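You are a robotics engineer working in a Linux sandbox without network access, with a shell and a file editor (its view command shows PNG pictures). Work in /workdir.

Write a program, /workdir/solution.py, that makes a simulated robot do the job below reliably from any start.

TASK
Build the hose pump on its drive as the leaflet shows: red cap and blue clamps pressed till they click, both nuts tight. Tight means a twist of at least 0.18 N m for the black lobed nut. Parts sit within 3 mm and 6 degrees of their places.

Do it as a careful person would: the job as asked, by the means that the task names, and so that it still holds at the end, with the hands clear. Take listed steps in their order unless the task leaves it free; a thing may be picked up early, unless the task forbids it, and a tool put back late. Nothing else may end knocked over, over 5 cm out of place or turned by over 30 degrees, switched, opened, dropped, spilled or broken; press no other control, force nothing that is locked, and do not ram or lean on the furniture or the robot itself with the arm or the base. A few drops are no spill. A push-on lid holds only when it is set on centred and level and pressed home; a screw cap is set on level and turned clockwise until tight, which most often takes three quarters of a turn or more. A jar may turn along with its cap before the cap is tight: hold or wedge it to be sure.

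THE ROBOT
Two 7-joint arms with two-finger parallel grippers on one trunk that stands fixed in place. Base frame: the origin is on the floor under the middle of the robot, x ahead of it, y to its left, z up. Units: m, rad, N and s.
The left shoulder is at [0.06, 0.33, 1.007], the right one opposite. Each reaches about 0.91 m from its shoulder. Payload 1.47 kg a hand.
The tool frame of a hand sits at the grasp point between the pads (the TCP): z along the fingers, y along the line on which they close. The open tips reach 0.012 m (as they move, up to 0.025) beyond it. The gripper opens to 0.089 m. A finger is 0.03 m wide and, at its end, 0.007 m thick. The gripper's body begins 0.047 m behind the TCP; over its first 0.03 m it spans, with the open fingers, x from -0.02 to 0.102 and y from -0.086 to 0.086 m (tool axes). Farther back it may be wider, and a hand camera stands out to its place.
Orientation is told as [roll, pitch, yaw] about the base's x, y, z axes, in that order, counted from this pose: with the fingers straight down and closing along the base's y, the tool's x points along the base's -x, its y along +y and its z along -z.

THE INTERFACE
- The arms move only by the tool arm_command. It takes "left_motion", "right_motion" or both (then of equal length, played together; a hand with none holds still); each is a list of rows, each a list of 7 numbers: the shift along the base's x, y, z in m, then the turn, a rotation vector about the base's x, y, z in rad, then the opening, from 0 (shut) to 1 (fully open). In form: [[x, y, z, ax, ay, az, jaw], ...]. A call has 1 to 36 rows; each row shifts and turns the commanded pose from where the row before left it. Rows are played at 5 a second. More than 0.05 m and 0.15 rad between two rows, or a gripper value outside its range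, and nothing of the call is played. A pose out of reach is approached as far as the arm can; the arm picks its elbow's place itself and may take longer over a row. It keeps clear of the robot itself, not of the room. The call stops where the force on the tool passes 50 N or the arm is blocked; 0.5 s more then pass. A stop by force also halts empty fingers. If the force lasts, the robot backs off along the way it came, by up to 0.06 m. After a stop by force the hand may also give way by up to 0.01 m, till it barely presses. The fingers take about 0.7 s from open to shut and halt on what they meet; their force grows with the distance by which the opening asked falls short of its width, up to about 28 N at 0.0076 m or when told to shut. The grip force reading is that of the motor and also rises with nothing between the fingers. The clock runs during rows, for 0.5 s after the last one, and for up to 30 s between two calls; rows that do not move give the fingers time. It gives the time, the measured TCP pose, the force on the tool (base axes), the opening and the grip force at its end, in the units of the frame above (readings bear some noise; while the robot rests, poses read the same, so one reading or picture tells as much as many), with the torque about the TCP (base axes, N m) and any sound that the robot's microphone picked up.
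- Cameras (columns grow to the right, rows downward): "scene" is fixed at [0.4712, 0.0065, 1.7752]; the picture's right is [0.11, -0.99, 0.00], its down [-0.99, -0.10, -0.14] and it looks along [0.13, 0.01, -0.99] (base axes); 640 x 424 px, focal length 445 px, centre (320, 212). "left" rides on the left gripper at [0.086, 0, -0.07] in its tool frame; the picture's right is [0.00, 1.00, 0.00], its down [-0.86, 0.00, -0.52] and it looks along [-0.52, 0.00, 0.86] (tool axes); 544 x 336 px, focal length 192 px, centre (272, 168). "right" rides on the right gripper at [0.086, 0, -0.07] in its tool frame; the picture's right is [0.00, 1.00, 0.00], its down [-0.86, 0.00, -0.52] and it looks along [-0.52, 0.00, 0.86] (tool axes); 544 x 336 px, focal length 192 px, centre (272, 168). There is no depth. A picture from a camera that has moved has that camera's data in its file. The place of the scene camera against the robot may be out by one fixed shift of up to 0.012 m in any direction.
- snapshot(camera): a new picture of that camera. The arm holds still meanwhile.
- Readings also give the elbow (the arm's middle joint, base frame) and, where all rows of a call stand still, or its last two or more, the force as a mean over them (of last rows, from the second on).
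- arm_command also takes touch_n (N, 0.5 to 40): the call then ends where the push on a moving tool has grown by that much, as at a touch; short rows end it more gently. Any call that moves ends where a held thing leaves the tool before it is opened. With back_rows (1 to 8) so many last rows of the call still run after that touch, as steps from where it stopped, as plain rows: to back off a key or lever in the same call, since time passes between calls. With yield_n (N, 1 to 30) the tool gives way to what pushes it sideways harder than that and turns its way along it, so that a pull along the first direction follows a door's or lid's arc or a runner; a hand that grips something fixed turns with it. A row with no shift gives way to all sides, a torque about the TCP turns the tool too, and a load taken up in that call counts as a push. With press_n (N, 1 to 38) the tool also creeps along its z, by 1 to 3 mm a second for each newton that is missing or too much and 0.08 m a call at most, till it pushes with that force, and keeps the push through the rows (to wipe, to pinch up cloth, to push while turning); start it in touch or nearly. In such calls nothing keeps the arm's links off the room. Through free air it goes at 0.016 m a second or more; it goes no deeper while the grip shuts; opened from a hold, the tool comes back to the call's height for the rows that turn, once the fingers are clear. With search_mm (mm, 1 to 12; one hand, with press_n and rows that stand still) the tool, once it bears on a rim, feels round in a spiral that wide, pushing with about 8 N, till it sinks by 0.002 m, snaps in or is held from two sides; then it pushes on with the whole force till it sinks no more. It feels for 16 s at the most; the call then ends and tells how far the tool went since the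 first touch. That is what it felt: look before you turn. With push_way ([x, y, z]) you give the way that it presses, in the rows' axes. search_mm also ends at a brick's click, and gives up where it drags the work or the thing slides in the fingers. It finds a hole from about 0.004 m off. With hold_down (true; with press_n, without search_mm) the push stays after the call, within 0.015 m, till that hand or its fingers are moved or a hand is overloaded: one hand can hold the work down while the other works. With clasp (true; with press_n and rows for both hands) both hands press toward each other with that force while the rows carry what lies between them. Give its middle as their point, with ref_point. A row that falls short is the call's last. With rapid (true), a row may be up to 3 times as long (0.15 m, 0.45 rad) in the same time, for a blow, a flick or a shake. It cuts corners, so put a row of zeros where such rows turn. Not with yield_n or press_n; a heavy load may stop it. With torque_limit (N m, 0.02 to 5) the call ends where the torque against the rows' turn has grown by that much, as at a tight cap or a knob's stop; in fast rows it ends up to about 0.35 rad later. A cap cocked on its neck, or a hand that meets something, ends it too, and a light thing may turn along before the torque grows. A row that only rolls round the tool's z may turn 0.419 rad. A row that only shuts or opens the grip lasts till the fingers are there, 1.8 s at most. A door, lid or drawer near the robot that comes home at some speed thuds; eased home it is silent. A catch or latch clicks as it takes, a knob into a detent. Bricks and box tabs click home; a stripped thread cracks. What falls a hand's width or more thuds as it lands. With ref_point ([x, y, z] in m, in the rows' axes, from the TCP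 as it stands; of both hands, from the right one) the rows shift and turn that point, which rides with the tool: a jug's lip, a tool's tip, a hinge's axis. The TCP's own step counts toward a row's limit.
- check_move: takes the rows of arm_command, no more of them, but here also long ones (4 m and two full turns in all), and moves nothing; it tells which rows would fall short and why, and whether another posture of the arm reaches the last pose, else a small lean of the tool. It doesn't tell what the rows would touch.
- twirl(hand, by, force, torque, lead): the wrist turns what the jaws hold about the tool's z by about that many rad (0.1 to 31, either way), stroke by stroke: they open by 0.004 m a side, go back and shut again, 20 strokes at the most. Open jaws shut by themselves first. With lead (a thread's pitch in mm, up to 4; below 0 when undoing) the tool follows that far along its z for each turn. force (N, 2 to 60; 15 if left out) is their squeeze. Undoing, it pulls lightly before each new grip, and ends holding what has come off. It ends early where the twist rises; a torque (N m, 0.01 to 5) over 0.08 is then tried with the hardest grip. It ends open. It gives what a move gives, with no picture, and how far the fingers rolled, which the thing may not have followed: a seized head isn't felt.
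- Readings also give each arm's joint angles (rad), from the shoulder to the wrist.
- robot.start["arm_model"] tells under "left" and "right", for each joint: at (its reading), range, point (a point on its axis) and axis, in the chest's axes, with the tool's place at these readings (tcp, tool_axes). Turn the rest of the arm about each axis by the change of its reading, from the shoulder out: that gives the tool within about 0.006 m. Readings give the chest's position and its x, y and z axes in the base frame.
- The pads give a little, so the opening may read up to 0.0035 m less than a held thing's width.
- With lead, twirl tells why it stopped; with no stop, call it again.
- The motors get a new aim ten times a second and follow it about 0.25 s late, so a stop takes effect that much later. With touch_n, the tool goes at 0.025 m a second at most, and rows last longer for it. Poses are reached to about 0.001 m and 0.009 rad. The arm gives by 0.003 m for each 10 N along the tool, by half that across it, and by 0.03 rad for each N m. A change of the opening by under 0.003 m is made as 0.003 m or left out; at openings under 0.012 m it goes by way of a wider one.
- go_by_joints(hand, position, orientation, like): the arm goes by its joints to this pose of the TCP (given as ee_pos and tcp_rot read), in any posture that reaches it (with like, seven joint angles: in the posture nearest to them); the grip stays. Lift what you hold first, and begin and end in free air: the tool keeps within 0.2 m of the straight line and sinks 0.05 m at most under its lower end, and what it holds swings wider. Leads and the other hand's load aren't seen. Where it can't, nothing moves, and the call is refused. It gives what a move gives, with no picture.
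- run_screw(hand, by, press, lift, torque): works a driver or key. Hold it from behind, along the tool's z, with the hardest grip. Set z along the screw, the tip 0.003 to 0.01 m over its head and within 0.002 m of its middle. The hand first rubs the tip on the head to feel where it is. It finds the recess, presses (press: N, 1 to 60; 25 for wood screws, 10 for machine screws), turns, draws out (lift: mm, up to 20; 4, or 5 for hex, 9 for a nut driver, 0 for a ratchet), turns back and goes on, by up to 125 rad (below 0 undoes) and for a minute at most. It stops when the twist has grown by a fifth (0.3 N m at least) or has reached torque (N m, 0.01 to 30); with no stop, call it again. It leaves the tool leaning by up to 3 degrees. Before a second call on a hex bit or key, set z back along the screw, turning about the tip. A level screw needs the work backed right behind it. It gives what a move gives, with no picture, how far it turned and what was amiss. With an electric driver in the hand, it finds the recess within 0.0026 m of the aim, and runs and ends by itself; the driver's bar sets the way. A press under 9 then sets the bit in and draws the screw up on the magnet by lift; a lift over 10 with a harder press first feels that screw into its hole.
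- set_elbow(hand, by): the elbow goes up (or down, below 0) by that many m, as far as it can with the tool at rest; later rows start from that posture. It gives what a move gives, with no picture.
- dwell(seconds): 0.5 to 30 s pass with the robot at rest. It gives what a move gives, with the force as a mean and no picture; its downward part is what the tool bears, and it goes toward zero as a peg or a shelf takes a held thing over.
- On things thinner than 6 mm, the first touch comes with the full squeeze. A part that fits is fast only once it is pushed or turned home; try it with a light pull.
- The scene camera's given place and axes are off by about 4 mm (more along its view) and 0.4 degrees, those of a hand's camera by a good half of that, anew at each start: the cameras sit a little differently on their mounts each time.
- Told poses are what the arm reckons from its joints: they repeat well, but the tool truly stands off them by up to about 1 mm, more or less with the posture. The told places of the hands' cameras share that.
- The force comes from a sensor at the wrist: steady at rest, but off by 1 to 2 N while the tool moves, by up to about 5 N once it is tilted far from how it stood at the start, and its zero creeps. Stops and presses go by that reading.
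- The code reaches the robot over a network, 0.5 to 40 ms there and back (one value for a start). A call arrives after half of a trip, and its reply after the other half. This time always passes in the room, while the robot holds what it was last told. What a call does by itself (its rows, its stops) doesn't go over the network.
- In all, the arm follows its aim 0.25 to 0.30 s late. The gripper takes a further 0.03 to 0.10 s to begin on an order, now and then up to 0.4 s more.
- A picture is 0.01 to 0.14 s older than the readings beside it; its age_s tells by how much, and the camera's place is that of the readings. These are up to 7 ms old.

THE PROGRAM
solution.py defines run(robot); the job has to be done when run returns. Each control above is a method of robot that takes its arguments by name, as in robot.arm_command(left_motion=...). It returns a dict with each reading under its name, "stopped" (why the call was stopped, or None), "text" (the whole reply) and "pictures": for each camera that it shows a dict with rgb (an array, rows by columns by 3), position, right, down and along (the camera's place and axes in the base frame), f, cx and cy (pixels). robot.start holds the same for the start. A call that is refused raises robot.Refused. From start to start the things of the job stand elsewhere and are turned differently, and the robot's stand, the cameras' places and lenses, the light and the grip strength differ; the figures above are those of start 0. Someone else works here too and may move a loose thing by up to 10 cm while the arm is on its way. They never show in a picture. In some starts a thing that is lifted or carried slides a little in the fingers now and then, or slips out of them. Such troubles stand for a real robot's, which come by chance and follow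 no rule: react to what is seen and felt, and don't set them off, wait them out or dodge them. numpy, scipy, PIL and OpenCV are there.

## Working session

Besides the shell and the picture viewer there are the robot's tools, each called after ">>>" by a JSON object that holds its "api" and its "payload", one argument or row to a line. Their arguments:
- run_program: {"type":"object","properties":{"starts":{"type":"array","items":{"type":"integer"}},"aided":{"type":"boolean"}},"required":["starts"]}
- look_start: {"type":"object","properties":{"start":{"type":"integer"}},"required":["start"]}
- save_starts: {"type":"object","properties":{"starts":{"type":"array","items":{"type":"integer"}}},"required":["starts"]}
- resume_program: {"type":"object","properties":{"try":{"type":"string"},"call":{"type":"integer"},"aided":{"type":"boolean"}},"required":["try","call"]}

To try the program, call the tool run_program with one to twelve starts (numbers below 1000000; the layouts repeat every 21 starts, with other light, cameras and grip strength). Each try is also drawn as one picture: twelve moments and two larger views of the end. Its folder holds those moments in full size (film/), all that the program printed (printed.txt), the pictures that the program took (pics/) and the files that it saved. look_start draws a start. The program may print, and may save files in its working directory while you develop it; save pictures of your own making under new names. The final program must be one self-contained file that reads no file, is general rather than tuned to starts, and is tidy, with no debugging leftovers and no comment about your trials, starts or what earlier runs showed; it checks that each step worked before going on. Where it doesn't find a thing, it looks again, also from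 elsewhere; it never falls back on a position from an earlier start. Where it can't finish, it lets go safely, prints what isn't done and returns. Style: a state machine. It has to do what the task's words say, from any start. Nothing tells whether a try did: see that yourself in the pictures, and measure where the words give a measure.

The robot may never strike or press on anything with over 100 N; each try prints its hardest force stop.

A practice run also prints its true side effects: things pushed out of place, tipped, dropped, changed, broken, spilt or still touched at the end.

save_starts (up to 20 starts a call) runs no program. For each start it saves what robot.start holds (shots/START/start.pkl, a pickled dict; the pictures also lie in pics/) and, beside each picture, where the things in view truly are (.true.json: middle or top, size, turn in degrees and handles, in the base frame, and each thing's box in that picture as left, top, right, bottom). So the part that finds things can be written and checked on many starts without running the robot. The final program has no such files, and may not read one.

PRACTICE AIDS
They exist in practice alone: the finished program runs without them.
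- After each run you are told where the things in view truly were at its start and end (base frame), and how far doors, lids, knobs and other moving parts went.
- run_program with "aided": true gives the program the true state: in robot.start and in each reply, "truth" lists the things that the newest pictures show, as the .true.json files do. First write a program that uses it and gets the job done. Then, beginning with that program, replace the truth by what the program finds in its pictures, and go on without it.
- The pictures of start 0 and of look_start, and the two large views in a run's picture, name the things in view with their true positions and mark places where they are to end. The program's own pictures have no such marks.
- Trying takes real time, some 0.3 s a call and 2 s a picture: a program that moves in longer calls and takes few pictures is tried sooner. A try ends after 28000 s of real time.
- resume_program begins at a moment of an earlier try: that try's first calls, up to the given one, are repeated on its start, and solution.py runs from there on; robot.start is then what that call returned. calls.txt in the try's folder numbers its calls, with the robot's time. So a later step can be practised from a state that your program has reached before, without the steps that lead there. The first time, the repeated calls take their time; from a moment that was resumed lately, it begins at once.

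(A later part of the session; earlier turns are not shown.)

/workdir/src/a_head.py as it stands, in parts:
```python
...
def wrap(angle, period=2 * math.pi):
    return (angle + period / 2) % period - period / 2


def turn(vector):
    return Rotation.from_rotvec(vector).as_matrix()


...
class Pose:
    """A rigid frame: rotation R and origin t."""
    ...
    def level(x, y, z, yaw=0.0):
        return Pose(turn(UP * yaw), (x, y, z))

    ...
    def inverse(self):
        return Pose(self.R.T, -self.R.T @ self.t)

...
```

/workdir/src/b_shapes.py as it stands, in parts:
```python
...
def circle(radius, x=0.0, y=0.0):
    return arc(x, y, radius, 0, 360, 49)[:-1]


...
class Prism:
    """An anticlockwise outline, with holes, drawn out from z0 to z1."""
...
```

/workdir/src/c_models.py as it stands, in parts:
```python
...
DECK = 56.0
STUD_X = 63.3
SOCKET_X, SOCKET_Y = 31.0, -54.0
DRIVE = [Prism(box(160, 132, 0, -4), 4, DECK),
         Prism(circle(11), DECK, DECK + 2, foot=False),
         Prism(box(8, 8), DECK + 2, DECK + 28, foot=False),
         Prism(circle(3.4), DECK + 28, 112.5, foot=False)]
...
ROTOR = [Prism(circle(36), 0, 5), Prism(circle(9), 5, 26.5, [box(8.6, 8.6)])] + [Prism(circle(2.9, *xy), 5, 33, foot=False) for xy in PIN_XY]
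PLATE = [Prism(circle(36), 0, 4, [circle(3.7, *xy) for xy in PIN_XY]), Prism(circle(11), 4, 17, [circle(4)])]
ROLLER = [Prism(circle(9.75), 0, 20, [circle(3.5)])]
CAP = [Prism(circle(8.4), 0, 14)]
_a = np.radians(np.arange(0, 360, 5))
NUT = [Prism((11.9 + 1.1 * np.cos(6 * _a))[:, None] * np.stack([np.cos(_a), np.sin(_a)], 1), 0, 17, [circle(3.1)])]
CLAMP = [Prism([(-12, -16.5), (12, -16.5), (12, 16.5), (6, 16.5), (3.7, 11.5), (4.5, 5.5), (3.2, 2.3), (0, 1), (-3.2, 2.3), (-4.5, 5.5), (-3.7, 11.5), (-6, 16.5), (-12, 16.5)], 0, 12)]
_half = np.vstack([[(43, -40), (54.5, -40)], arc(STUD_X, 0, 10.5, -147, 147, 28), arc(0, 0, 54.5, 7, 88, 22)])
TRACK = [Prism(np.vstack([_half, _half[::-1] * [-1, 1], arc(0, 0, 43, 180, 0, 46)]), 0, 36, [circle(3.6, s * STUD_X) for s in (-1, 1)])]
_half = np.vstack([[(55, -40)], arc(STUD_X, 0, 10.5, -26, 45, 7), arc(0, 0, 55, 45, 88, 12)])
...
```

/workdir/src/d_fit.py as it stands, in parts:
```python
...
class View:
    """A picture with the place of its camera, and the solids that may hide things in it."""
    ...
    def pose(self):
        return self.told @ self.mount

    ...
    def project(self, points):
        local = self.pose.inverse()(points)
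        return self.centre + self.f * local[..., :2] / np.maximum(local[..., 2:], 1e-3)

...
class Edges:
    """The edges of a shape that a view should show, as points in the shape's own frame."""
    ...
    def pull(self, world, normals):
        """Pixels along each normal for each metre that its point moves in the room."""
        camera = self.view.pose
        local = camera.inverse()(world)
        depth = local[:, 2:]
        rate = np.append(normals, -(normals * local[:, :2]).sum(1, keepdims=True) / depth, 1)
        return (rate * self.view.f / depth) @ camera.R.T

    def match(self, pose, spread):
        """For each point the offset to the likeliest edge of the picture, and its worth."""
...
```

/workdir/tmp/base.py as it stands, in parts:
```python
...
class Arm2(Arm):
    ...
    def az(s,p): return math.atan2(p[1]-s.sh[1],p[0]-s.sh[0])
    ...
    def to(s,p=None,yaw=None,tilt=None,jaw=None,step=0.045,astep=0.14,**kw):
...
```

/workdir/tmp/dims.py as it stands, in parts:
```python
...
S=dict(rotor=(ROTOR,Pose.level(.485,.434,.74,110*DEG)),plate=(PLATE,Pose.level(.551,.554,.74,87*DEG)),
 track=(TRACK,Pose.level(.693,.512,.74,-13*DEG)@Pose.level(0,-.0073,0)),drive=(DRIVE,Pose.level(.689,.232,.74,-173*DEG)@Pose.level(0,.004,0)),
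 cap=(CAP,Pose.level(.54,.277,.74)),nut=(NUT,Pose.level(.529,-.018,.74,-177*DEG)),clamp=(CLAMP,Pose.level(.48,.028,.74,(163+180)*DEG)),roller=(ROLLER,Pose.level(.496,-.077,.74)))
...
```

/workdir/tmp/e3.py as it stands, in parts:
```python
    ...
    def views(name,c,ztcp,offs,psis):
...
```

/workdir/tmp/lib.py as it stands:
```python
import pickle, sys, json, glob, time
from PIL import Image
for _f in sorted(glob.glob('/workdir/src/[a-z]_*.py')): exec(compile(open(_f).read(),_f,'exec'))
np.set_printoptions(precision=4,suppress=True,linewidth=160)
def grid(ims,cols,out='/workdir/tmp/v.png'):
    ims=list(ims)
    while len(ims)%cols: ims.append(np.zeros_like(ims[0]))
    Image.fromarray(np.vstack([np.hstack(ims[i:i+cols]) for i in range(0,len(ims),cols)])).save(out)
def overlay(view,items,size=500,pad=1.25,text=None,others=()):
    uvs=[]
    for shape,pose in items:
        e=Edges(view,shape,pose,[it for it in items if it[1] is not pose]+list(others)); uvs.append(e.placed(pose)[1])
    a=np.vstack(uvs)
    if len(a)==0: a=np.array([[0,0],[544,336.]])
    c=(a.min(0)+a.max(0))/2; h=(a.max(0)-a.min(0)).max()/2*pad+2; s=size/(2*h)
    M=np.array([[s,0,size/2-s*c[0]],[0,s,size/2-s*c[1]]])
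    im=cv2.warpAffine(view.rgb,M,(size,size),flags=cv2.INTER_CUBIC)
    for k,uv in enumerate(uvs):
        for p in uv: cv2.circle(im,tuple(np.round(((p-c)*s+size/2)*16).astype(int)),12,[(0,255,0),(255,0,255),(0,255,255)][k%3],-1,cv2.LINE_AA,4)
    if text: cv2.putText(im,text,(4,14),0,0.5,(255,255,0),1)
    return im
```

View /workdir/tmp/v2.png

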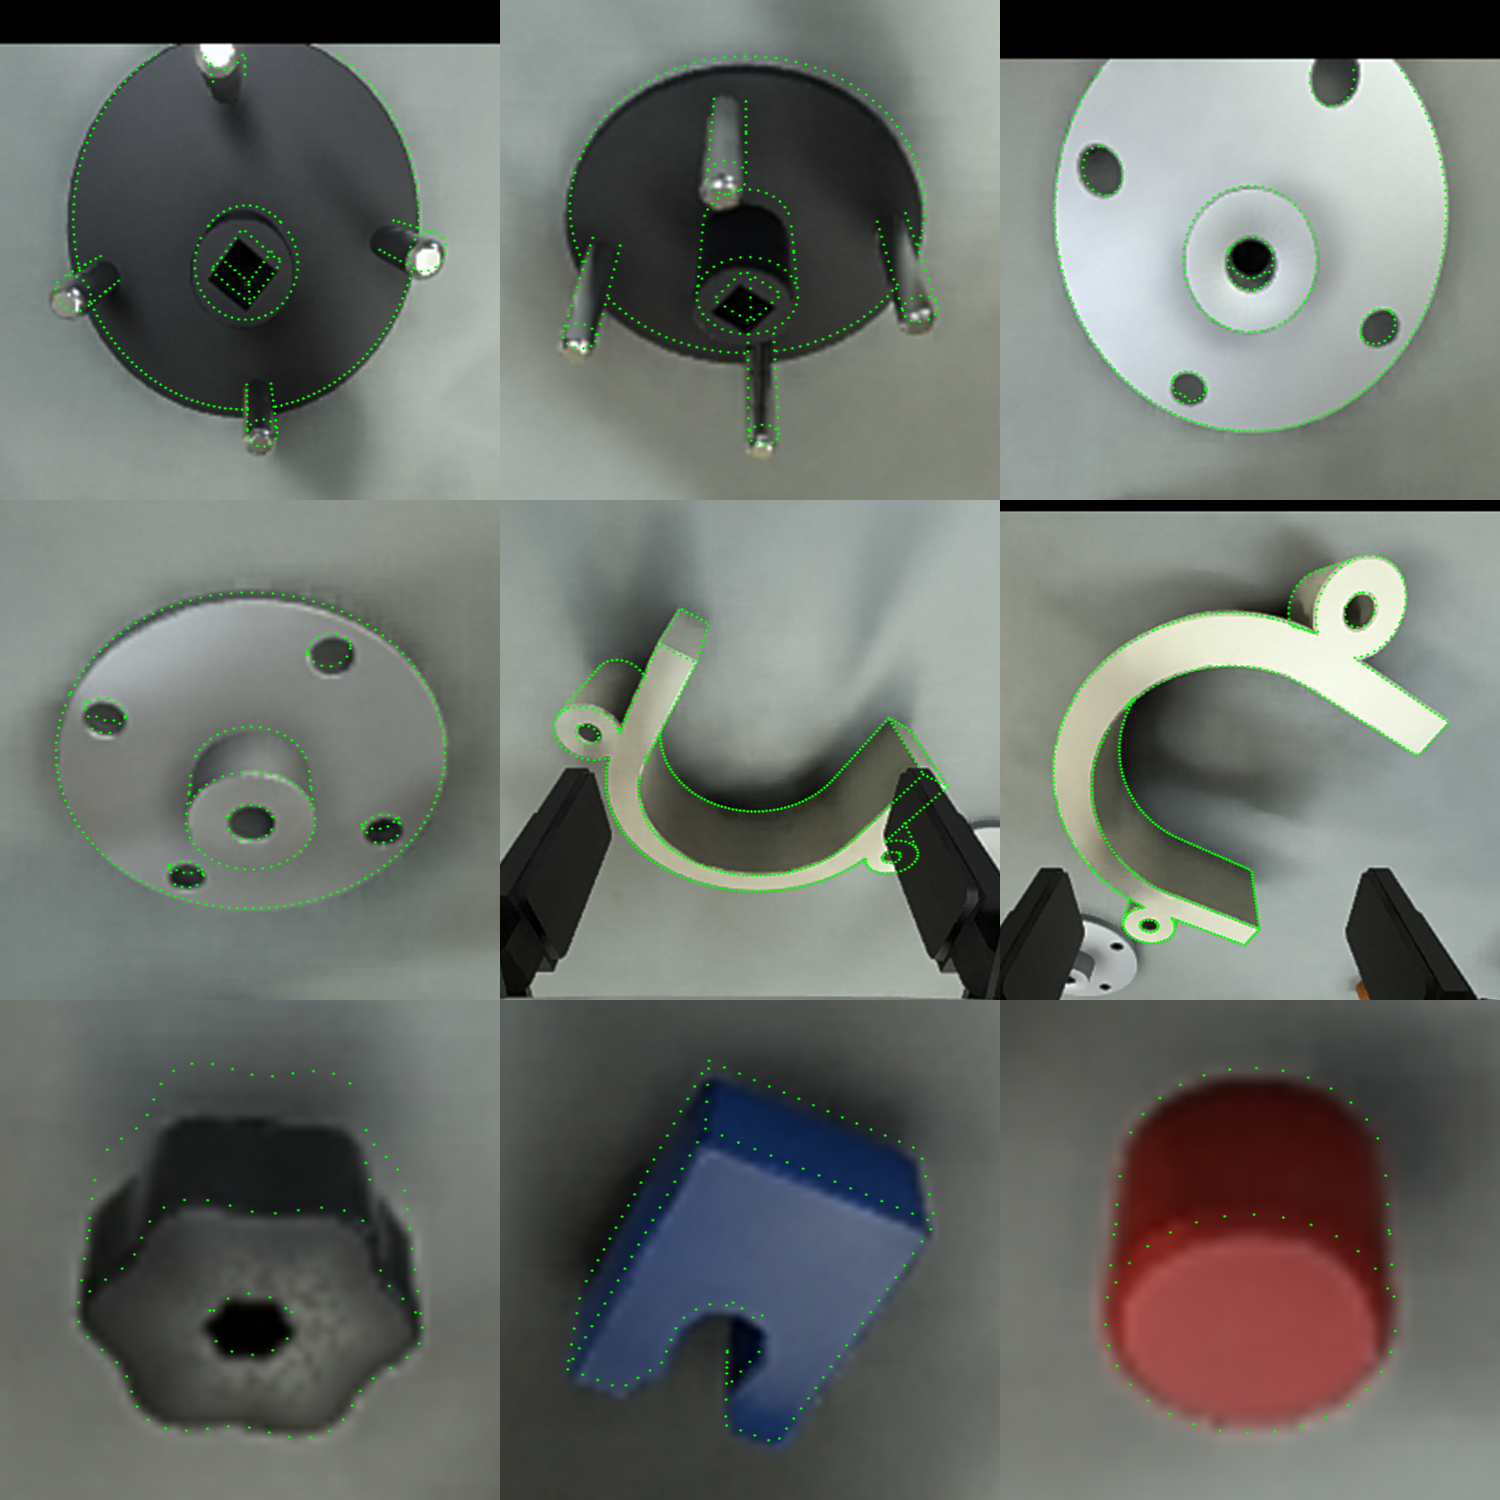

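```bash
cd /workdir/src; cat >> ../tmp/dims.py <<'E'
for n in names:
    for vi,v in enumerate(views[n]):
        p=poses[n]
        for sp in [4,3,2,1.5,1,1,1]:
            e=Edges(v,S[n][0],p)
            w,nr,off,worth=e.match(p,sp); g=e.pull(w,nr)
            J=np.c_[g,np.cross(w-p.t,g)[:,2]]; wt=e.weights*worth*np.exp(-0.5*(off/sp)**2)
            x=np.linalg.solve(J.T@(J*wt[:,None])+np.diag(0.25/np.array([.003,.003,.003,.03])**2),J.T@(wt*off))
            p=Pose(turn(UP*x[3])@p.R,p.t+x[:3])
        print(n,vi,'camyaw %4.0f'%(math.atan2(v.pose.R[1,2],v.pose.R[0,2])/DEG),np.round((p.t-poses[n].t)*1000,2),round(wrap(p.yaw-poses[n].yaw)/DEG,2),'rms %.2f'%np.sqrt((wt*off**2).sum()/wt.sum()))
E
python3 ../tmp/dims.py | grep camyaw
```

```text
rotor 0 camyaw   58 [1.09 0.47 2.67] 0.12 rms 0.40
rotor 1 camyaw   58 [1.17 0.6  2.22] 0.33 rms 0.43
rotor 2 camyaw  149 [-0.08  0.08  0.91] -0.02 rms 0.37
rotor 3 camyaw  149 [0.08 0.06 0.6 ] 0.01 rms 0.45
rotor 4 camyaw -122 [0.04 0.11 0.95] 0.4 rms 0.40
rotor 5 camyaw -122 [-0.27 -0.25  0.44] 0.04 rms 0.38
rotor 6 camyaw  -32 [-0.11 -0.01  0.77] 0.15 rms 0.43
rotor 7 camyaw  -32 [ 0.15 -0.01  0.21] -0.01 rms 0.40
plate 0 camyaw  -21 [0.1  0.07 0.33] -0.03 rms 0.38
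plate 1 camyaw  -21 [ 0.87  0.1  -0.03] -0.26 rms 0.46
plate 2 camyaw -111 [0.04 0.27 0.82] -0.07 rms 0.34
plate 3 camyaw -111 [-0.33 -0.63  0.24] -0.13 rms 0.38
plate 4 camyaw  159 [-0.19 -0.1   0.24] 0.03 rms 0.37
plate 5 camyaw  159 [-0.95  0.36 -0.27] -0.26 rms 0.45
plate 6 camyaw   69 [ 0.06 -0.19  0.29] -0.04 rms 0.36
plate 7 camyaw   69 [ 0.44  0.71 -0.25] -0.27 rms 0.45
track 0 camyaw  105 [-0.19 -0.41 -0.29] -0.07 rms 0.45
track 1 camyaw  105 [-0.22 -0.53 -0.38] -0.06 rms 0.43
track 2 camyaw  151 [ 0.22 -0.24 -0.04] 0.1 rms 0.50
track 3 camyaw  151 [ 0.02 -0.18 -0.43] -0.12 rms 0.41
track 4 camyaw -164 [ 0.08  0.11 -0.16] 0.01 rms 0.42
track 5 camyaw -164 [ 0.22  0.23 -0.17] 0.06 rms 0.44
track 6 camyaw -119 [ 0.03  0.3  -0.2 ] 0.09 rms 0.50
track 7 camyaw -119 [ 0.15  0.24 -0.03] -0.05 rms 0.44
track 8 camyaw  -75 [-0.46  0.3  -0.25] 0.05 rms 0.52
track 9 camyaw  -75 [-0.49  0.21 -0.74] -0.02 rms 0.41
drive 0 camyaw  -99 [ 0.28 -0.18 -0.02] -0.18 rms 0.58
drive 1 camyaw  -99 [-0.03 -0.17 -0.16] 0.35 rms 0.61
drive 2 camyaw -144 [0.1  0.06 0.24] -0.03 rms 0.46
drive 3 camyaw -144 [-0.11 -0.28  0.34] 0.01 rms 0.59
drive 4 camyaw  171 [-0.43 -0.08 -0.56] -0.04 rms 0.55
drive 5 camyaw  171 [-0.81  0.   -0.2 ] 0.15 rms 0.53
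drive 6 camyaw  126 [-0.06  0.07 -0.34] -0.12 rms 0.60
drive 7 camyaw  126 [-0.14  0.46  0.15] -0.03 rms 0.56
drive 8 camyaw   80 [ 0.22  0.04 -0.15] 0.01 rms 0.64
drive 9 camyaw   80 [ 0.32  0.46 -0.19] -0.21 rms 0.53
cap 0 camyaw  163 [-0.1  -0.12 -0.34] -1.12 rms 0.21
cap 1 camyaw  163 [-4.75  1.62 -4.95] -0.12 rms 0.63
cap 2 camyaw -167 [-0.04  0.09 -0.14] -1.11 rms 0.19
cap 3 camyaw -167 [-4.51 -0.8  -4.85] 0.46 rms 0.54
nut 0 camyaw    8 [ 0.17  0.23 -0.11] 0.76 rms 0.57
nut 1 camyaw    8 [ 1.65  0.25 -1.95] -0.89 rms 0.43
nut 2 camyaw   98 [-0.06  0.27 -0.44] -0.45 rms 0.53
nut 3 camyaw   98 [-0.3   2.43 -2.13] -1.09 rms 0.40
nut 4 camyaw  122 [-0.72  1.61 -6.12] -1.08 rms 0.42
nut 5 camyaw -173 [-1.23 -0.63 -0.77] -0.09 rms 0.53
nut 6 camyaw -132 [-1.24 -1.73 -6.  ] -0.41 rms 0.42
nut 7 camyaw  -82 [ 0.6  -2.66 -0.87] 1.34 rms 0.42
clamp 0 camyaw  -82 [-0.96 -1.05 -2.14] -0.13 rms 0.42
clamp 1 camyaw  -81 [-0.66 -1.35 -1.38] 1.56 rms 0.33
clamp 2 camyaw  -82 [-0.35 -0.38  0.26] 0.71 rms 0.33
clamp 3 camyaw  -86 [-0.26 -0.68 -0.51] 1.25 rms 0.32
clamp 4 camyaw   99 [ 0.01 -0.39  1.68] 0.68 rms 0.39
clamp 5 camyaw   99 [-0.4   2.33 -1.16] 0.62 rms 0.29
clamp 6 camyaw    9 [ 0.19 -0.47  1.66] 0.78 rms 0.37
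clamp 7 camyaw    8 [1.12 0.   0.42] 0.28 rms 0.39
roller 0 camyaw   10 [ 0.56 -0.53 -1.21] 0.12 rms 0.22
roller 1 camyaw   10 [ 0.56 -0.52 -1.2 ] -0.02 rms 0.22
roller 2 camyaw   10 [ 0.55 -0.54 -1.2 ] 0.06 rms 0.22
roller 3 camyaw   10 [ 0.64 -0.59 -1.36] 0.14 rms 0.22
```

```bash
cd /workdir; python3 - <<'E'
exec(open('/workdir/tmp/lib.py').read())
V=pickle.load(open('/workdir/runs/007_start8/views.pkl','rb'))
R0=np.diag([-1.,1,-1])
for v in V[:20]+V[-4:]:
    T=Pose(Rotation.from_euler('xyz',v['rot']).as_matrix()@R0,v['tcp'])
    c=T.inverse()@View(v).told
    print(v['name'],v['tcp'],v['rot'],c.t*1000,c.R[:,2],v['age_s'])
E
head -30 runs/007_start8/calls.txt
```

```text
rotor [0.5211, 0.4931, 0.7902] [0.0, 0.0, 1.021] [ 84.589    0.2358 -70.2   ] [-0.516   0.0001  0.8566] 0.025
rotor [0.4848, 0.4343, 0.79] [0.0, 0.0, 1.021] [ 84.622    0.0983 -70.1   ] [-0.5157  0.0001  0.8568] 0.045
rotor [0.425, 0.4703, 0.79] [0.004, 0.002, 2.594] [ 85.3511  -0.9657 -70.0339] [-0.517   0.0007  0.856 ] 0.038
rotor [0.4848, 0.434, 0.7897] [0.004, 0.002, 2.594] [ 85.3848  -1.1023 -70.2343] [-0.5172  0.0016  0.8559] 0.031
rotor [0.4486, 0.3737, 0.7898] [0.0, 0.0, -2.119] [ 86.6082  -0.1597 -70.    ] [-0.5181  0.0004  0.8553] 0.038
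rotor [0.485, 0.4335, 0.7896] [0.0, -0.002, -2.119] [ 86.1075  -0.174  -70.2724] [-0.5173  0.0004  0.8558] 0.042
rotor [0.5445, 0.3971, 0.7901] [0.001, 0.003, -0.552] [ 85.8549   0.879  -70.0419] [-0.5167  0.0013  0.8561] 0.026
rotor [0.4854, 0.4338, 0.7897] [0.002, 0.004, -0.552] [ 85.9584   0.8117 -70.1552] [-0.5175  0.0006  0.8557] 0.047
plate [0.6173, 0.5295, 0.7755] [0.002, 0.003, -0.356] [ 85.6013   0.8208 -69.742 ] [-0.5166 -0.0012  0.8563] 0.025
plate [0.5514, 0.5535, 0.7754] [0.002, 0.003, -0.358] [ 85.4976   1.2241 -70.0415] [-0.5163 -0.0002  0.8564] 0.045
plate [0.5274, 0.4875, 0.7762] [0.0, 0.0, -1.929] [ 86.7041   0.0023 -70.    ] [-0.517   0.0005  0.856 ] 0.038
plate [0.5516, 0.5532, 0.7761] [0.0, 0.0, -1.928] [ 86.8565  -0.0746 -70.    ] [-0.5177  0.0004  0.8555] 0.025
plate [0.4858, 0.5772, 0.7745] [0.0, 0.002, 2.785] [ 85.4072  -1.1369 -69.9293] [-0.517   0.0011  0.856 ] 0.027
plate [0.5519, 0.5532, 0.7746] [0.0, 0.002, 2.785] [ 85.5117  -0.8557 -69.8291] [-0.5172  0.001   0.8559] 0.038
plate [0.5754, 0.6192, 0.7742] [0.0, 0.002, 1.213] [ 84.7608   0.1761 -70.0306] [-0.5173  0.0004  0.8558] 0.031
plate [0.5512, 0.5534, 0.7743] [0.0, 0.0, 1.213] [ 84.527    0.2111 -70.1   ] [-0.516   0.0005  0.8566] 0.034
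track [0.6841, 0.5404, 0.7995] [-0.002, 0.002, 1.847] [ 84.7679  -0.579  -70.3296] [-0.5161  0.0007  0.8565] 0.028
track [0.6981, 0.4924, 0.7996] [-0.002, 0.001, 1.847] [ 84.8898  -0.5243 -70.2142] [-0.5157  0.0008  0.8567] 0.054
track [0.6668, 0.5259, 0.8003] [0.002, 0.002, 2.632] [ 85.4171  -1.0045 -70.3315] [-0.5164  0.0014  0.8564] 0.032
track [0.7097, 0.5012, 0.8005] [0.002, 0.003, 2.632] [ 85.389   -1.1798 -69.9466] [-0.5173  0.0017  0.8558] 0.035
cover [0.6322, -0.0113, 0.7995] [-0.004, 0.003, 2.836] [ 85.3005   0.8726 -70.2485] [-0.5172  0.0015  0.8558] 0.036
cover [0.6891, -0.0292, 0.7999] [0.0, 0.004, 2.833] [ 85.4994   0.9632 -70.1586] [-0.517   0.0013  0.856 ] 0.029
cover [0.6474, 0.0064, 0.8001] [-0.004, 0.002, 2.049] [ 86.0391   1.1041 -70.133 ] [-0.5172  0.0009  0.8559] 0.036
cover [0.6752, -0.0469, 0.7996] [-0.002, 0.0, 2.047] [ 85.8096   1.2502 -70.2026] [-0.5163  0.0005  0.8564] 0.029
1 2.3 s arm_command
2 3.2 s arm_command
3 4.8 s arm_command
4 6.1 s arm_command
5 7.1 s dwell
6 7.1 s snapshot
7 8.2 s arm_command
8 9.2 s dwell
9 9.2 s snapshot
10 10.5 s arm_command
11 13.4 s arm_command
12 14.6 s arm_command
13 15.7 s dwell
14 15.7 s snapshot
15 16.6 s arm_command
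16 17.6 s dwell
17 17.6 s snapshot
18 18.7 s arm_command
19 21.7 s arm_command
20 22.8 s arm_command
21 23.8 s dwell
22 23.8 s snapshot
23 24.8 s arm_command
24 25.8 s dwell
25 25.8 s snapshot
26 26.9 s arm_command
27 29.9 s arm_command
28 31.0 s arm_command
29 32.0 s dwell
30 32.0 s snapshot
```

```bash
cd /workdir; cat > tmp/t1.py <<'E'
exec(open('/workdir/tmp/lib.py').read())
V=pickle.load(open('/workdir/runs/007_start8/views.pkl','rb'))
mount=Pose(*pickle.load(open('/workdir/tmp/mount8False.pkl','rb')))
items=[(ROTOR,Pose.level(0.4846,0.4355,.74,109.63*DEG)),(PLATE,Pose.level(0.5499,0.5555,.74,87.2*DEG)),(TRACK,Pose.level(0.6909,0.5067,.74,-13.28*DEG))]
grid([overlay(View(V[i],mount),items,760,1.05) for i in (0,1,2,6)],2)
E
python3 tmp/t1.py
```

```text
(no output)
```

View /workdir/tmp/v.png

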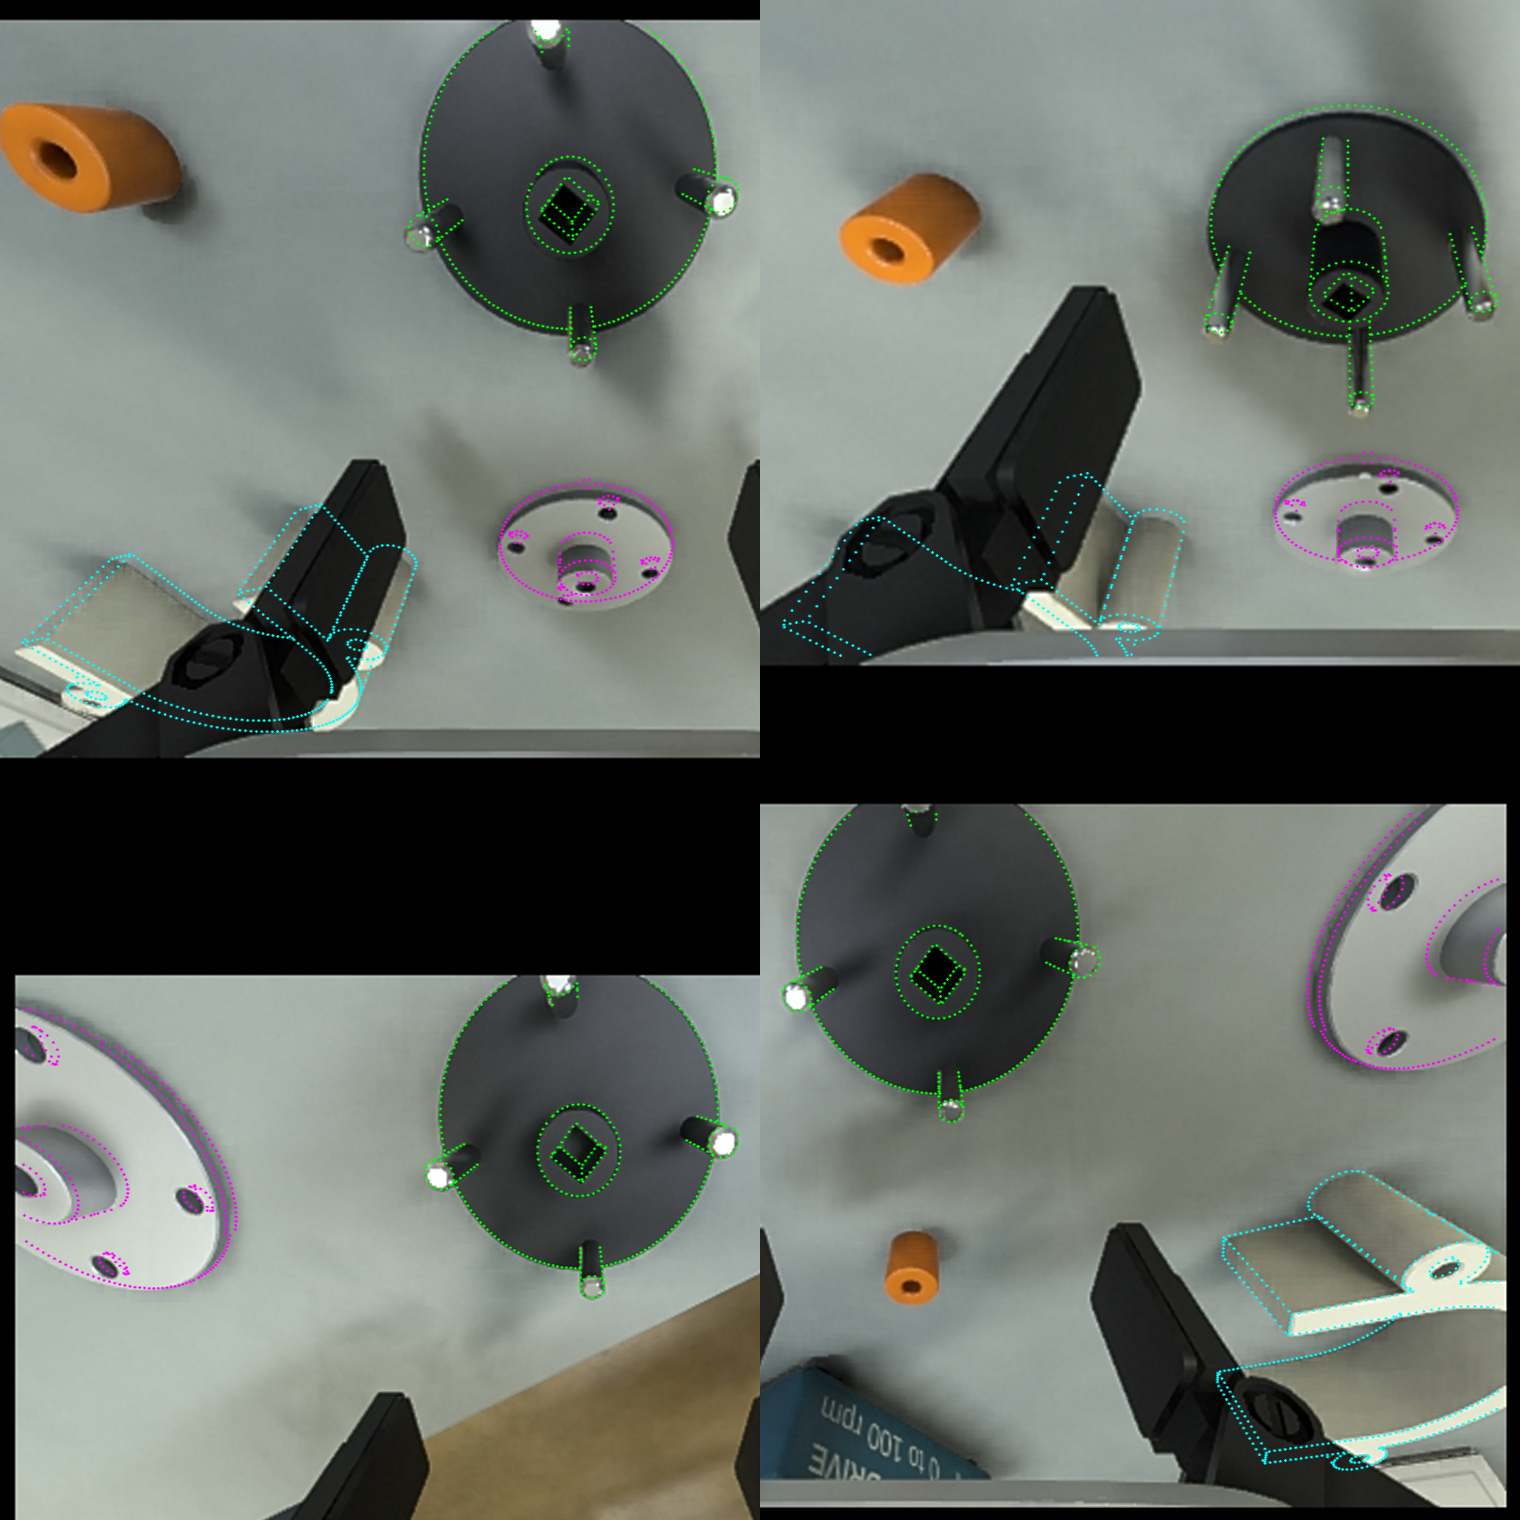

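```bash
cd /workdir; cat > tmp/t1.py <<'E'
exec(open('/workdir/tmp/lib.py').read())
V=pickle.load(open('/workdir/runs/007_start8/views.pkl','rb'))
mount=Pose(*pickle.load(open('/workdir/tmp/mount8False.pkl','rb')))
items=[(ROTOR,Pose.level(0.4846,0.4355,.74,109.63*DEG)),(PLATE,Pose.level(0.5499,0.5555,.74,87.2*DEG)),(TRACK,Pose.level(0.6909,0.5067,.74,-13.28*DEG)),(DRIVE,Pose.level(.6885,.2299,.74,-173.42*DEG)),(ROLLER,Pose.level(.5685,.3724,.74)),(CAP,Pose.level(.5391,.2791,.74))]
for i,pic in enumerate(V[:36]):
    v=View(pic,mount)
    for sp in [4,3,3,2,2,1.5,1,1,1]:
        H=np.diag(0.25/np.array([.003]*3+[.02]*3)**2); b=np.zeros(6); s2=0;sw=0
        for it in items:
            if v.pose.inverse()(it[1].t)[2]<0.03: continue
            e=Edges(v,*it,[o for o in items if o is not it])
            if len(e.points)<5: continue
            w,nr,off,worth=e.match(it[1],sp); g=e.pull(w,nr); cam=v.pose
            J=np.c_[-g@cam.R,-np.cross(w-cam.t,g)@cam.R]; wt=e.weights*worth*np.exp(-0.5*(off/sp)**2)
            H+=J.T@(J*wt[:,None]); b+=J.T@(wt*off); s2+=(wt*off**2).sum(); sw+=wt.sum()
        x=np.linalg.solve(H,b); v.mount=v.mount@Pose(turn(x[3:]),x[:3])
    rv=Rotation.from_matrix(v.mount.R).as_rotvec()/DEG
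    print(i,pic['name'],'yaw%5.0f'%(pic['rot'][2]/DEG),'cam',np.round(v.mount.t*1000,1),np.round(rv,2),' world',np.round(v.told.R@v.mount.t*1000,1),np.round(v.told.R@rv,2),'rms %.2f'%np.sqrt(s2/sw))
E
python3 tmp/t1.py
```

```text
0 rotor yaw   58 cam [1.8 0.5 3.6] [ 0.01 -0.58  0.05]  world [-0.4  2.9 -2.9] [-0.26 -0.39 -0.35] rms 0.55
1 rotor yaw   58 cam [1.5 0.7 2.9] [-0.06 -0.41  0.13]  world [-0.2  2.6 -2.1] [-0.1  -0.28 -0.32] rms 0.56
2 rotor yaw  149 cam [-0.8  1.4  2.1] [-0.44  0.41  0.27]  world [-1.5  1.9 -1.1] [-0.19  0.63 -0.02] rms 0.50
3 rotor yaw  149 cam [-0.   2.7  1.7] [0.05 0.07 0.37]  world [-2.8  1.7 -0.1] [-0.24  0.09 -0.28] rms 0.54
4 rotor yaw -121 cam [0.  1.2 2. ] [-0.69 -0.02  0.24]  world [-1.1 -1.8 -1.1] [-0.65  0.27 -0.22] rms 0.45
5 rotor yaw -121 cam [0.4 0.6 1.7] [-0.81 -0.15  0.13]  world [-0.4 -1.4 -1.2] [-0.65  0.47 -0.19] rms 0.44
6 rotor yaw  -32 cam [1.2 0.1 1.8] [-1.18 -0.61 -0.01]  world [ 1.5  0.5 -1.5] [-1.07 -0.73 -0.3 ] rms 0.64
7 rotor yaw  -32 cam [0.5 0.7 2.9] [-0.89 -0.38  0.  ]  world [ 2.1 -0.6 -2.1] [-0.75 -0.59 -0.2 ] rms 0.58
8 plate yaw  -20 cam [-0.1  1.3  1.3] [-0.77  0.03  0.15]  world [ 1.7 -0.8 -0.4] [-0.17 -0.76 -0.11] rms 0.55
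9 plate yaw  -21 cam [0.  1.1 1.9] [-0.76 -0.18 -0.05]  world [ 1.8 -0.7 -1. ] [-0.44 -0.65 -0.05] rms 0.60
10 plate yaw -111 cam [0.4 2.4 1.7] [-0.26 -0.13  0.11]  world [-0.7 -2.9 -0.2] [-0.23  0.14 -0.16] rms 0.57
11 plate yaw -110 cam [0.3 2.2 1.1] [-0.16 -0.14  0.18]  world [-0.6 -2.4  0.2] [-0.14  0.08 -0.23] rms 0.59
12 plate yaw  160 cam [1.3 1.4 1.3] [-0.71 -0.78 -0.01]  world [-2.2 -0.6 -0.4] [ 0.87  0.43 -0.39] rms 0.45
13 plate yaw  160 cam [0.  2.1 2.1] [-0.25 -0.07  0.28]  world [-2.7  1.  -0.7] [ 0.01  0.26 -0.27] rms 0.62
14 plate yaw   69 cam [0.6 3.3 1.8] [ 0.21 -0.3   0.24]  world [0.7 3.7 0.1] [-0.25 -0.06 -0.36] rms 0.42
15 plate yaw   69 cam [1.8 2.8 1.6] [-0.02 -0.82 -0.12]  world [-0.5  3.7  0.1] [-0.25 -0.72 -0.32] rms 0.61
16 track yaw  106 cam [1.1 3.2 1.2] [-0.14 -0.58 -0.19]  world [-1.9  2.9  0.6] [ 0.3  -0.54 -0.13] rms 0.48
17 track yaw  106 cam [0.8 3.1 1.2] [-0.2  -0.54 -0.03]  world [-1.6  2.9  0.5] [ 0.32 -0.41 -0.25] rms 0.47
18 track yaw  151 cam [0.5 3.4 1.3] [ 0.05 -0.31  0.16]  world [-3.4  1.3  0.6] [ 0.14 -0.13 -0.29] rms 0.52
19 track yaw  151 cam [0.6 3.3 0.8] [-0.   -0.38  0.05]  world [-3.1  1.1  1. ] [ 0.26 -0.14 -0.24] rms 0.48
20 track yaw -164 cam [1.4 2.8 1.3] [-0.14 -0.64 -0.04]  world [-2.5 -2.2  0.3] [ 0.51  0.29 -0.3 ] rms 0.52
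21 track yaw -164 cam [1.4 2.9 1.6] [-0.17 -0.58 -0.02]  world [-2.8 -2.3  0.1] [ 0.44  0.3  -0.28] rms 0.52
22 track yaw -119 cam [0.2 2.5 1.4] [-0.36 -0.06  0.37]  world [-1.2 -2.6  0.1] [-0.38  0.05 -0.35] rms 0.53
23 track yaw -119 cam [0.3 2.6 1.5] [-0.29 -0.1   0.4 ]  world [-1.1 -2.8  0.1] [-0.31  0.03 -0.39] rms 0.50
24 track yaw  -74 cam [0.6 2.1 1.5] [-0.66 -0.14  0.3 ]  world [ 1.3 -2.3 -0.2] [-0.63 -0.22 -0.32] rms 0.50
25 track yaw  -74 cam [1.  2.7 1.3] [-0.4  -0.17  0.38]  world [ 1.8 -2.6  0.3] [-0.37 -0.15 -0.41] rms 0.51
26 drive yaw  -99 cam [-0.8  1.5  0.9] [-0.57  0.12  0.15]  world [-1.  -1.6 -0. ] [-0.59 -0.09 -0.07] rms 0.53
27 drive yaw  -99 cam [-0.5  3.8  1.3] [0.14 0.13 0.31]  world [-1.1 -3.8  0.8] [ 0.1  -0.29 -0.2 ] rms 0.67
28 drive yaw -144 cam [0.1 2.6 1.6] [-0.18 -0.09  0.15]  world [-2.4 -1.8 -0. ] [-0.11  0.14 -0.18] rms 0.45
29 drive yaw -144 cam [0.4 2.  1.4] [-0.25 -0.27  0.06]  world [-1.7 -1.8 -0.2] [ 0.01  0.32 -0.19] rms 0.53
30 drive yaw  171 cam [0.1 2.9 0.7] [-0.04 -0.1   0.03]  world [-2.8  0.4  0.9] [ 0.08  0.03 -0.08] rms 0.53
31 drive yaw  171 cam [0.5 2.3 0.7] [-0.09 -0.27  0.  ]  world [-2.4 -0.1  0.6] [ 0.24  0.05 -0.14] rms 0.52
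32 drive yaw  126 cam [1.  2.5 0.9] [-0.25 -0.39  0.06]  world [-2.3  1.5  0.5] [ 0.38 -0.1  -0.25] rms 0.53
33 drive yaw  126 cam [1.4 1.5 1.1] [-0.39 -0.5   0.04]  world [-2.3  0.6 -0.1] [ 0.56 -0.1  -0.3 ] rms 0.51
34 drive yaw   81 cam [1.5 1.9 0.9] [-0.45 -0.5   0.09]  world [-1.1  2.3  0.2] [ 0.39 -0.44 -0.34] rms 0.52
35 drive yaw   81 cam [1.3 1.2 0.9] [-0.52 -0.42  0.17]  world [-1.   1.7 -0.2] [ 0.47 -0.35 -0.37] rms 0.50
```

```bash
cd /workdir; python3 - <<'E'
import re
s=open('src/c_models.py').read()
s=s.replace("29.1 *","29.0 *").replace("STUD_X = 63.3","STUD_X = 63.0").replace("31.0, -54.0","30.5, -54.0")
s=s.replace("0, 17, [circle(3.1)])]","5, 17, [circle(3.1)]), Prism(circle(7), 0, 5, top=False)]")
s=s.replace("0, 36, [circle(3.6","0, 35.5, [circle(3.7")
open('src/c_models.py','w').write(s)
E
cat > tmp/t1.py <<'E'
exec(open('/workdir/tmp/lib.py').read())
V=pickle.load(open('/workdir/runs/007_start8/views.pkl','rb'))[:36]
R0=np.diag([-1.,1,-1])
s_,c_=0.5165,math.sqrt(1-0.5165**2)
NOM=Pose(np.array([[0,1,0],[-c_,0,-s_],[-s_,0,c_]]).T,(0.0855,0,-0.07))
views=[]
for p in V:
    v=View(p)
    if sys.argv[1]=='tcp': v.told=Pose(Rotation.from_euler('xyz',p['rot']).as_matrix()@R0,p['tcp'])@NOM
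    v.base=v.told; v.d=np.zeros(3); views.append(v)
shapes=[ROTOR,PLATE,TRACK,DRIVE,ROLLER,CAP]
poses=[Pose.level(0.4846,0.4345,.74,109.63*DEG),Pose.level(0.5505,0.5545,.74,87.2*DEG),Pose.level(0.6915,0.5057,.74,-13.28*DEG),Pose.level(.689,.2289,.74,-173.42*DEG),Pose.level(.569,.3714,.74),Pose.level(.5396,.2781,.74)]
mount=Pose(turn(np.array([-.16,-.22,.16])*DEG),[0.0004,0.0026,0.0014]); Q=np.eye(3); k1=0; 
N=6+3+2+4*len(shapes)+3*len(views)
for sp in [4,3,3,2,2,1.5,1,1,1,1]:
    sig=np.r_[[.003]*3,[.01]*3,[.005]*3,.01,.02,np.tile([.003,.003,.0005,.05],len(shapes)),[.001]*(3*len(views))]
    H=np.diag(0.25/sig**2); b=np.zeros(N); s2=0;sw=0
    for i,v in enumerate(views):
        o=11+4*len(shapes)+3*i
        b[o:o+3]-=v.d*0.25/.001**2
        v.told=Pose(Q@v.base.R,v.base.t+v.d); v.mount=mount
        for k,(sh,po) in enumerate(zip(shapes,poses)):
            if v.pose.inverse()(po.t)[2]<0.03: continue
            e=Edges(v,sh,po,[(a,c) for a,c in zip(shapes,poses) if c is not po])
            if len(e.points)<5: continue
            w,nr,off,worth=e.match(po,sp); g=e.pull(w,nr); cam=v.pose; uv=v.project(w)-v.centre
            J=np.zeros((len(w),N)); J[:,:3]=-g@cam.R; J[:,6:9]=-np.cross(w-cam.t,g); J[:,3:6]=J[:,6:9]@cam.R
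            J[:,9]=(uv*nr).sum(1); J[:,10]=J[:,9]*(uv**2).sum(1)/v.f**2
            J[:,11+4*k:14+4*k]=g; J[:,14+4*k]=np.cross(w-po.t,g)[:,2]; J[:,o:o+3]=-g
            wt=e.weights*worth*np.exp(-0.5*(off/sp)**2)*(uv[:,1]<45)
            H+=J.T@(J*wt[:,None]); b+=J.T@(wt*off); s2+=(wt*off**2).sum(); sw+=wt.sum()
    x=np.linalg.solve(H,b); mount=mount@Pose(turn(x[3:6]),x[:3]); Q=turn(x[6:9])@Q
    for k in range(len(shapes)):
        d=x[11+4*k:15+4*k]; poses[k]=Pose(turn(UP*d[3])@poses[k].R,poses[k].t+d[:3])
    for i,v in enumerate(views): o=11+4*len(shapes)+3*i; v.d=v.d+x[o:o+3]; v.f*=1+x[9]
print('rms',np.sqrt(s2/sw),'mount',mount.t*1000,Rotation.from_matrix(mount.R).as_rotvec()/DEG,'Q',Rotation.from_matrix(Q).as_rotvec()/DEG,'f',views[0].f,'k1',x[10])
for p in poses: print(p.t,p.yaw/DEG)
for i,v in enumerate(views): print(i,V[i]['name'],round(V[i]['rot'][2]/DEG),np.round(v.d*1000,2))
E
python3 tmp/t1.py tcp;python3 tmp/t1.py told | head -12
```

```text
rms 0.5108390987147888 mount [0.5665 2.1232 1.1681] [-0.3027 -0.6119  0.6687] Q [-0.1429 -0.2324  0.7186] f 192.55630739543017 k1 -0.00016061937115550358
[0.4842 0.434  0.7394] 109.75128230437808
[0.5504 0.555  0.7401] 87.2035813264433
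[0.6913 0.5063 0.7403] -13.248675179038548
[0.6891 0.2278 0.741 ] -173.38713110372277
[0.5684 0.371  0.7396] -4.3237421799854205
[0.539  0.2771 0.7396] 20.396173092603686
0 rotor 58 [-1.44 -0.7  -3.05]
1 rotor 58 [-1.36 -0.92 -2.97]
2 rotor 149 [-0.61 -0.21 -1.19]
3 rotor 149 [-0.36 -0.34 -0.26]
4 rotor -121 [-0.69 -0.63 -1.42]
5 rotor -121 [-0.6  -0.58 -0.78]
6 rotor -32 [-0.35 -0.39 -1.26]
7 rotor -32 [-0.54 -0.62 -1.28]
8 plate -20 [ 0.22  0.2  -0.65]
9 plate -21 [ 0.19  0.49 -0.45]
10 plate -111 [ 0.25  0.39 -0.58]
11 plate -110 [ 0.28  0.95 -0.33]
12 plate 160 [ 0.24  1.15 -0.27]
13 plate 160 [ 0.55  0.72 -0.08]
14 plate 69 [ 0.18  1.13 -0.53]
15 plate 69 [ 0.28  1.13 -0.31]
16 track 106 [0.52 1.46 0.49]
17 track 106 [0.5  1.08 0.53]
18 track 151 [0.04 1.01 0.68]
19 track 151 [-0.03  1.55  0.09]
20 track -164 [0.07 0.63 0.09]
21 track -164 [-0.48  0.63  0.02]
22 track -119 [ 0.26  0.57 -0.01]
23 track -119 [0.31 0.42 0.02]
24 track -74 [ 0.51  0.11 -0.34]
25 track -74 [ 0.64  0.46 -0.01]
26 drive -99 [-0.05 -0.96  1.17]
27 drive -99 [ 0.07 -1.13  1.35]
28 drive -144 [-0.16 -1.19  0.72]
29 drive -144 [ 0.34 -0.6   1.5 ]
30 drive 171 [ 0.43 -0.69  1.62]
31 drive 171 [ 0.46 -1.    2.11]
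32 drive 126 [ 0.04 -0.81  1.47]
33 drive 126 [ 0.34 -1.27  1.68]
34 drive 81 [ 0.05 -0.75  1.37]
35 drive 81 [-0.1  -1.29  0.87]
rms 0.5091529934528041 mount [0.5087 2.2749 1.4029] [-0.2714 -0.9271  1.1806] Q [-0.0995 -0.2387  1.2973] f 192.27199068056464 k1 -0.0002591806787648152
[0.4846 0.4348 0.7397] 109.81599060582462
[0.5507 0.5559 0.7404] 87.24832583488028
[0.6917 0.5073 0.7405] -13.209661298686123
[0.6891 0.229  0.7407] -173.35422961084245
[0.5689 0.3718 0.7401] 2.1898803644423737
[0.5384 0.2785 0.7386] 17.974334636859503
0 rotor 58 [-1.4  -0.93 -2.88]
1 rotor 58 [-1.34 -1.07 -2.66]
2 rotor 149 [-0.44 -0.53 -0.99]
3 rotor 149 [-0.18 -0.64 -0.28]
4 rotor -121 [-0.48 -0.71 -0.94]
```

```bash
cd /workdir; cat > tmp/e4.py <<'E'
def run(robot):
    L=Arm2(robot,'left')
    out=[]
    def shot(name,cam='left'):
        r0=robot.dwell(seconds=0.5)
        r=robot.snapshot(camera=cam); pic=r['pictures'][cam]; pic['name']=name
        pic['r']={k:v for k,v in r0.items() if k not in('text','truth','pictures')}
        out.append(pic); return r
    L.to([0.5,0.3,0.95],1.0)
    c=np.array([0.485,0.434,0.80])
    for psi in [45,45,90,135,180,225,270,315,270,180,90,45,20,45]:
        yaw=L.az(c)+math.radians(psi)
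        L.to(c+0.02*np.array([math.cos(yaw),math.sin(yaw),0]),yaw); r=shot('rotor%d'%psi)
    print(r['text'],list(r))
    for by in (-0.05,0.05):
        L.last=robot.set_elbow(hand='left',by=by); shot('elbow')
    # finger pictures at several openings
    L.to([0.5,0.3,0.93],math.pi)
    for j in (1,0.8,0.6,0.45,0.3,0.2,0.1,0):
        r=L.to(jaw=j); print(j,r['left_width'],r['left_gripper_force'],r['left_ee_pos']); shot('jaw')
    # touch the bench with shut fingers, then half open ones
    for j in (0,0.3,0.6,1.0):
        L.to([0.475,0.33,0.80],math.pi,jaw=j); L.to([0.475,0.33,0.775]); r=L.to([0.475,0.33,0.735],touch_n=3,step=0.004); print('touch',j,r['left_ee_pos'],r['left_contact_force'],r['stopped'])
    L.to([0.475,0.33,0.80])
    # side views of the left gripper from the right camera
    R=Arm2(robot,'right')
    L.to([0.5,0.1,0.86],math.pi,jaw=0.3)
    R.to([0.5,-0.07,0.95],-1.5*math.pi,0)
    shot('side','right')
    R.to([0.5,-0.04,0.88],-1.5*math.pi,-0.3)
    shot('side','right')
    L.to(yaw=0.5*math.pi); shot('side','right')
    L.to(jaw=1); shot('side','right')
    L.to(jaw=0); shot('side','right')
    pickle.dump(out,open('views.pkl','wb'))
E
cat tmp/base.py tmp/e4.py > solution.py
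```

```text
(no output)
```

>>> {"api": "run_program", "payload": {
  "starts": [8],
  "aided": true
}}

```text
start 8: the program ran to its end; ended at 103 s after 103 calls; force stops 0; side effects: none; picture: runs/008_start8/film.png
truly, at the start (base frame, m): pump drive middle [0.689, 0.232, 0.796], turned -173.0 degrees; cream pump track middle [0.693, 0.512, 0.758], turned -13.0 degrees; black pump rotor middle [0.485, 0.434, 0.756], turned 110.0 degrees; orange roller middle [0.496, -0.077, 0.75], turned -107.0 degrees; orange roller middle [0.584, -0.156, 0.75], turned -1.0 degrees; orange roller middle [0.555, 0.234, 0.75], turned 22.0 degrees; orange roller middle [0.569, 0.371, 0.75], turned 111.0 degrees; silver rotor plate middle [0.551, 0.554, 0.749], turned 87.0 degrees; clear pump cover middle [0.661, -0.021, 0.754], turned -138.0 degrees; blue tube clamp middle [0.48, 0.028, 0.746], turned 163.0 degrees; black lobed nut middle [0.529, -0.018, 0.748], turned -177.0 degrees; blue tube clamp middle [0.791, 0.077, 0.746], turned -12.0 degrees; black lobed nut middle [0.569, 0.119, 0.748], turned 19.0 degrees; red rotor cap middle [0.54, 0.277, 0.747], turned -34.0 degrees
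truly, at the end (base frame, m): pump drive middle [0.689, 0.232, 0.796], turned -173.0 degrees; cream pump track middle [0.693, 0.512, 0.758], turned -13.0 degrees; black pump rotor middle [0.485, 0.434, 0.756], turned 110.0 degrees; orange roller middle [0.496, -0.077, 0.75], turned -107.0 degrees; orange roller middle [0.555, 0.234, 0.75], turned 22.0 degrees; orange roller middle [0.569, 0.371, 0.75], turned 111.0 degrees; silver rotor plate middle [0.551, 0.554, 0.749], turned 87.0 degrees; clear pump cover middle [0.661, -0.021, 0.754], turned -138.0 degrees; blue tube clamp middle [0.48, 0.028, 0.746], turned 163.0 degrees; black lobed nut middle [0.529, -0.018, 0.748], turned -177.0 degrees; blue tube clamp middle [0.791, 0.077, 0.746], turned -12.0 degrees; black lobed nut middle [0.569, 0.119, 0.748], turned 19.0 degrees; red rotor cap middle [0.54, 0.277, 0.747], turned -34.0 degrees
taken ['stopped', 'text', 'taken', 'truth', 'pictures']
1 0.0889 0.1 [0.4995, 0.3002, 0.9299]
0.8 0.071 0.1 [0.4995, 0.3002, 0.9299]
0.6 0.0526 0.2 [0.4995, 0.3002, 0.9299]
0.45 0.0402 0.0 [0.4995, 0.3002, 0.9299]
0.3 0.0269 0.1 [0.4995, 0.3002, 0.9299]
0.2 0.0179 0.1 [0.4995, 0.3002, 0.9299]
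0.1 0.0082 0.1 [0.4995, 0.3002, 0.9299]
0 0.0 22.4 [0.4995, 0.3002, 0.9299]
touch 0 [0.4743, 0.33, 0.7636] [-0.1, 0.0, 0.5] stopped in row 5 (left hand): the force on the tool changed by as much as was asked; the commanded pose now lies on the row's line, as far along as the tool got
touch 0.3 [0.4748, 0.3298, 0.7641] [0.1, 0.3, -0.3] stopped in row 5 (left hand): the force on the tool changed by as much as was asked; the commanded pose now lies on the row's line, as far along as the tool got
touch 0.6 [0.4752, 0.3298, 0.7616] [-0.3, -0.1, 1.5] stopped in row 6 (left hand): the force on the tool changed by as much as was asked; the commanded pose now lies on the row's line, as far along as the tool got
touch 1.0 [0.4749, 0.3302, 0.7513] [0.0, -0.4, 1.2] stopped in row 8 (left hand): the force on the tool changed by as much as was asked; the commanded pose now lies on the row's line, as far along as the tool got
```

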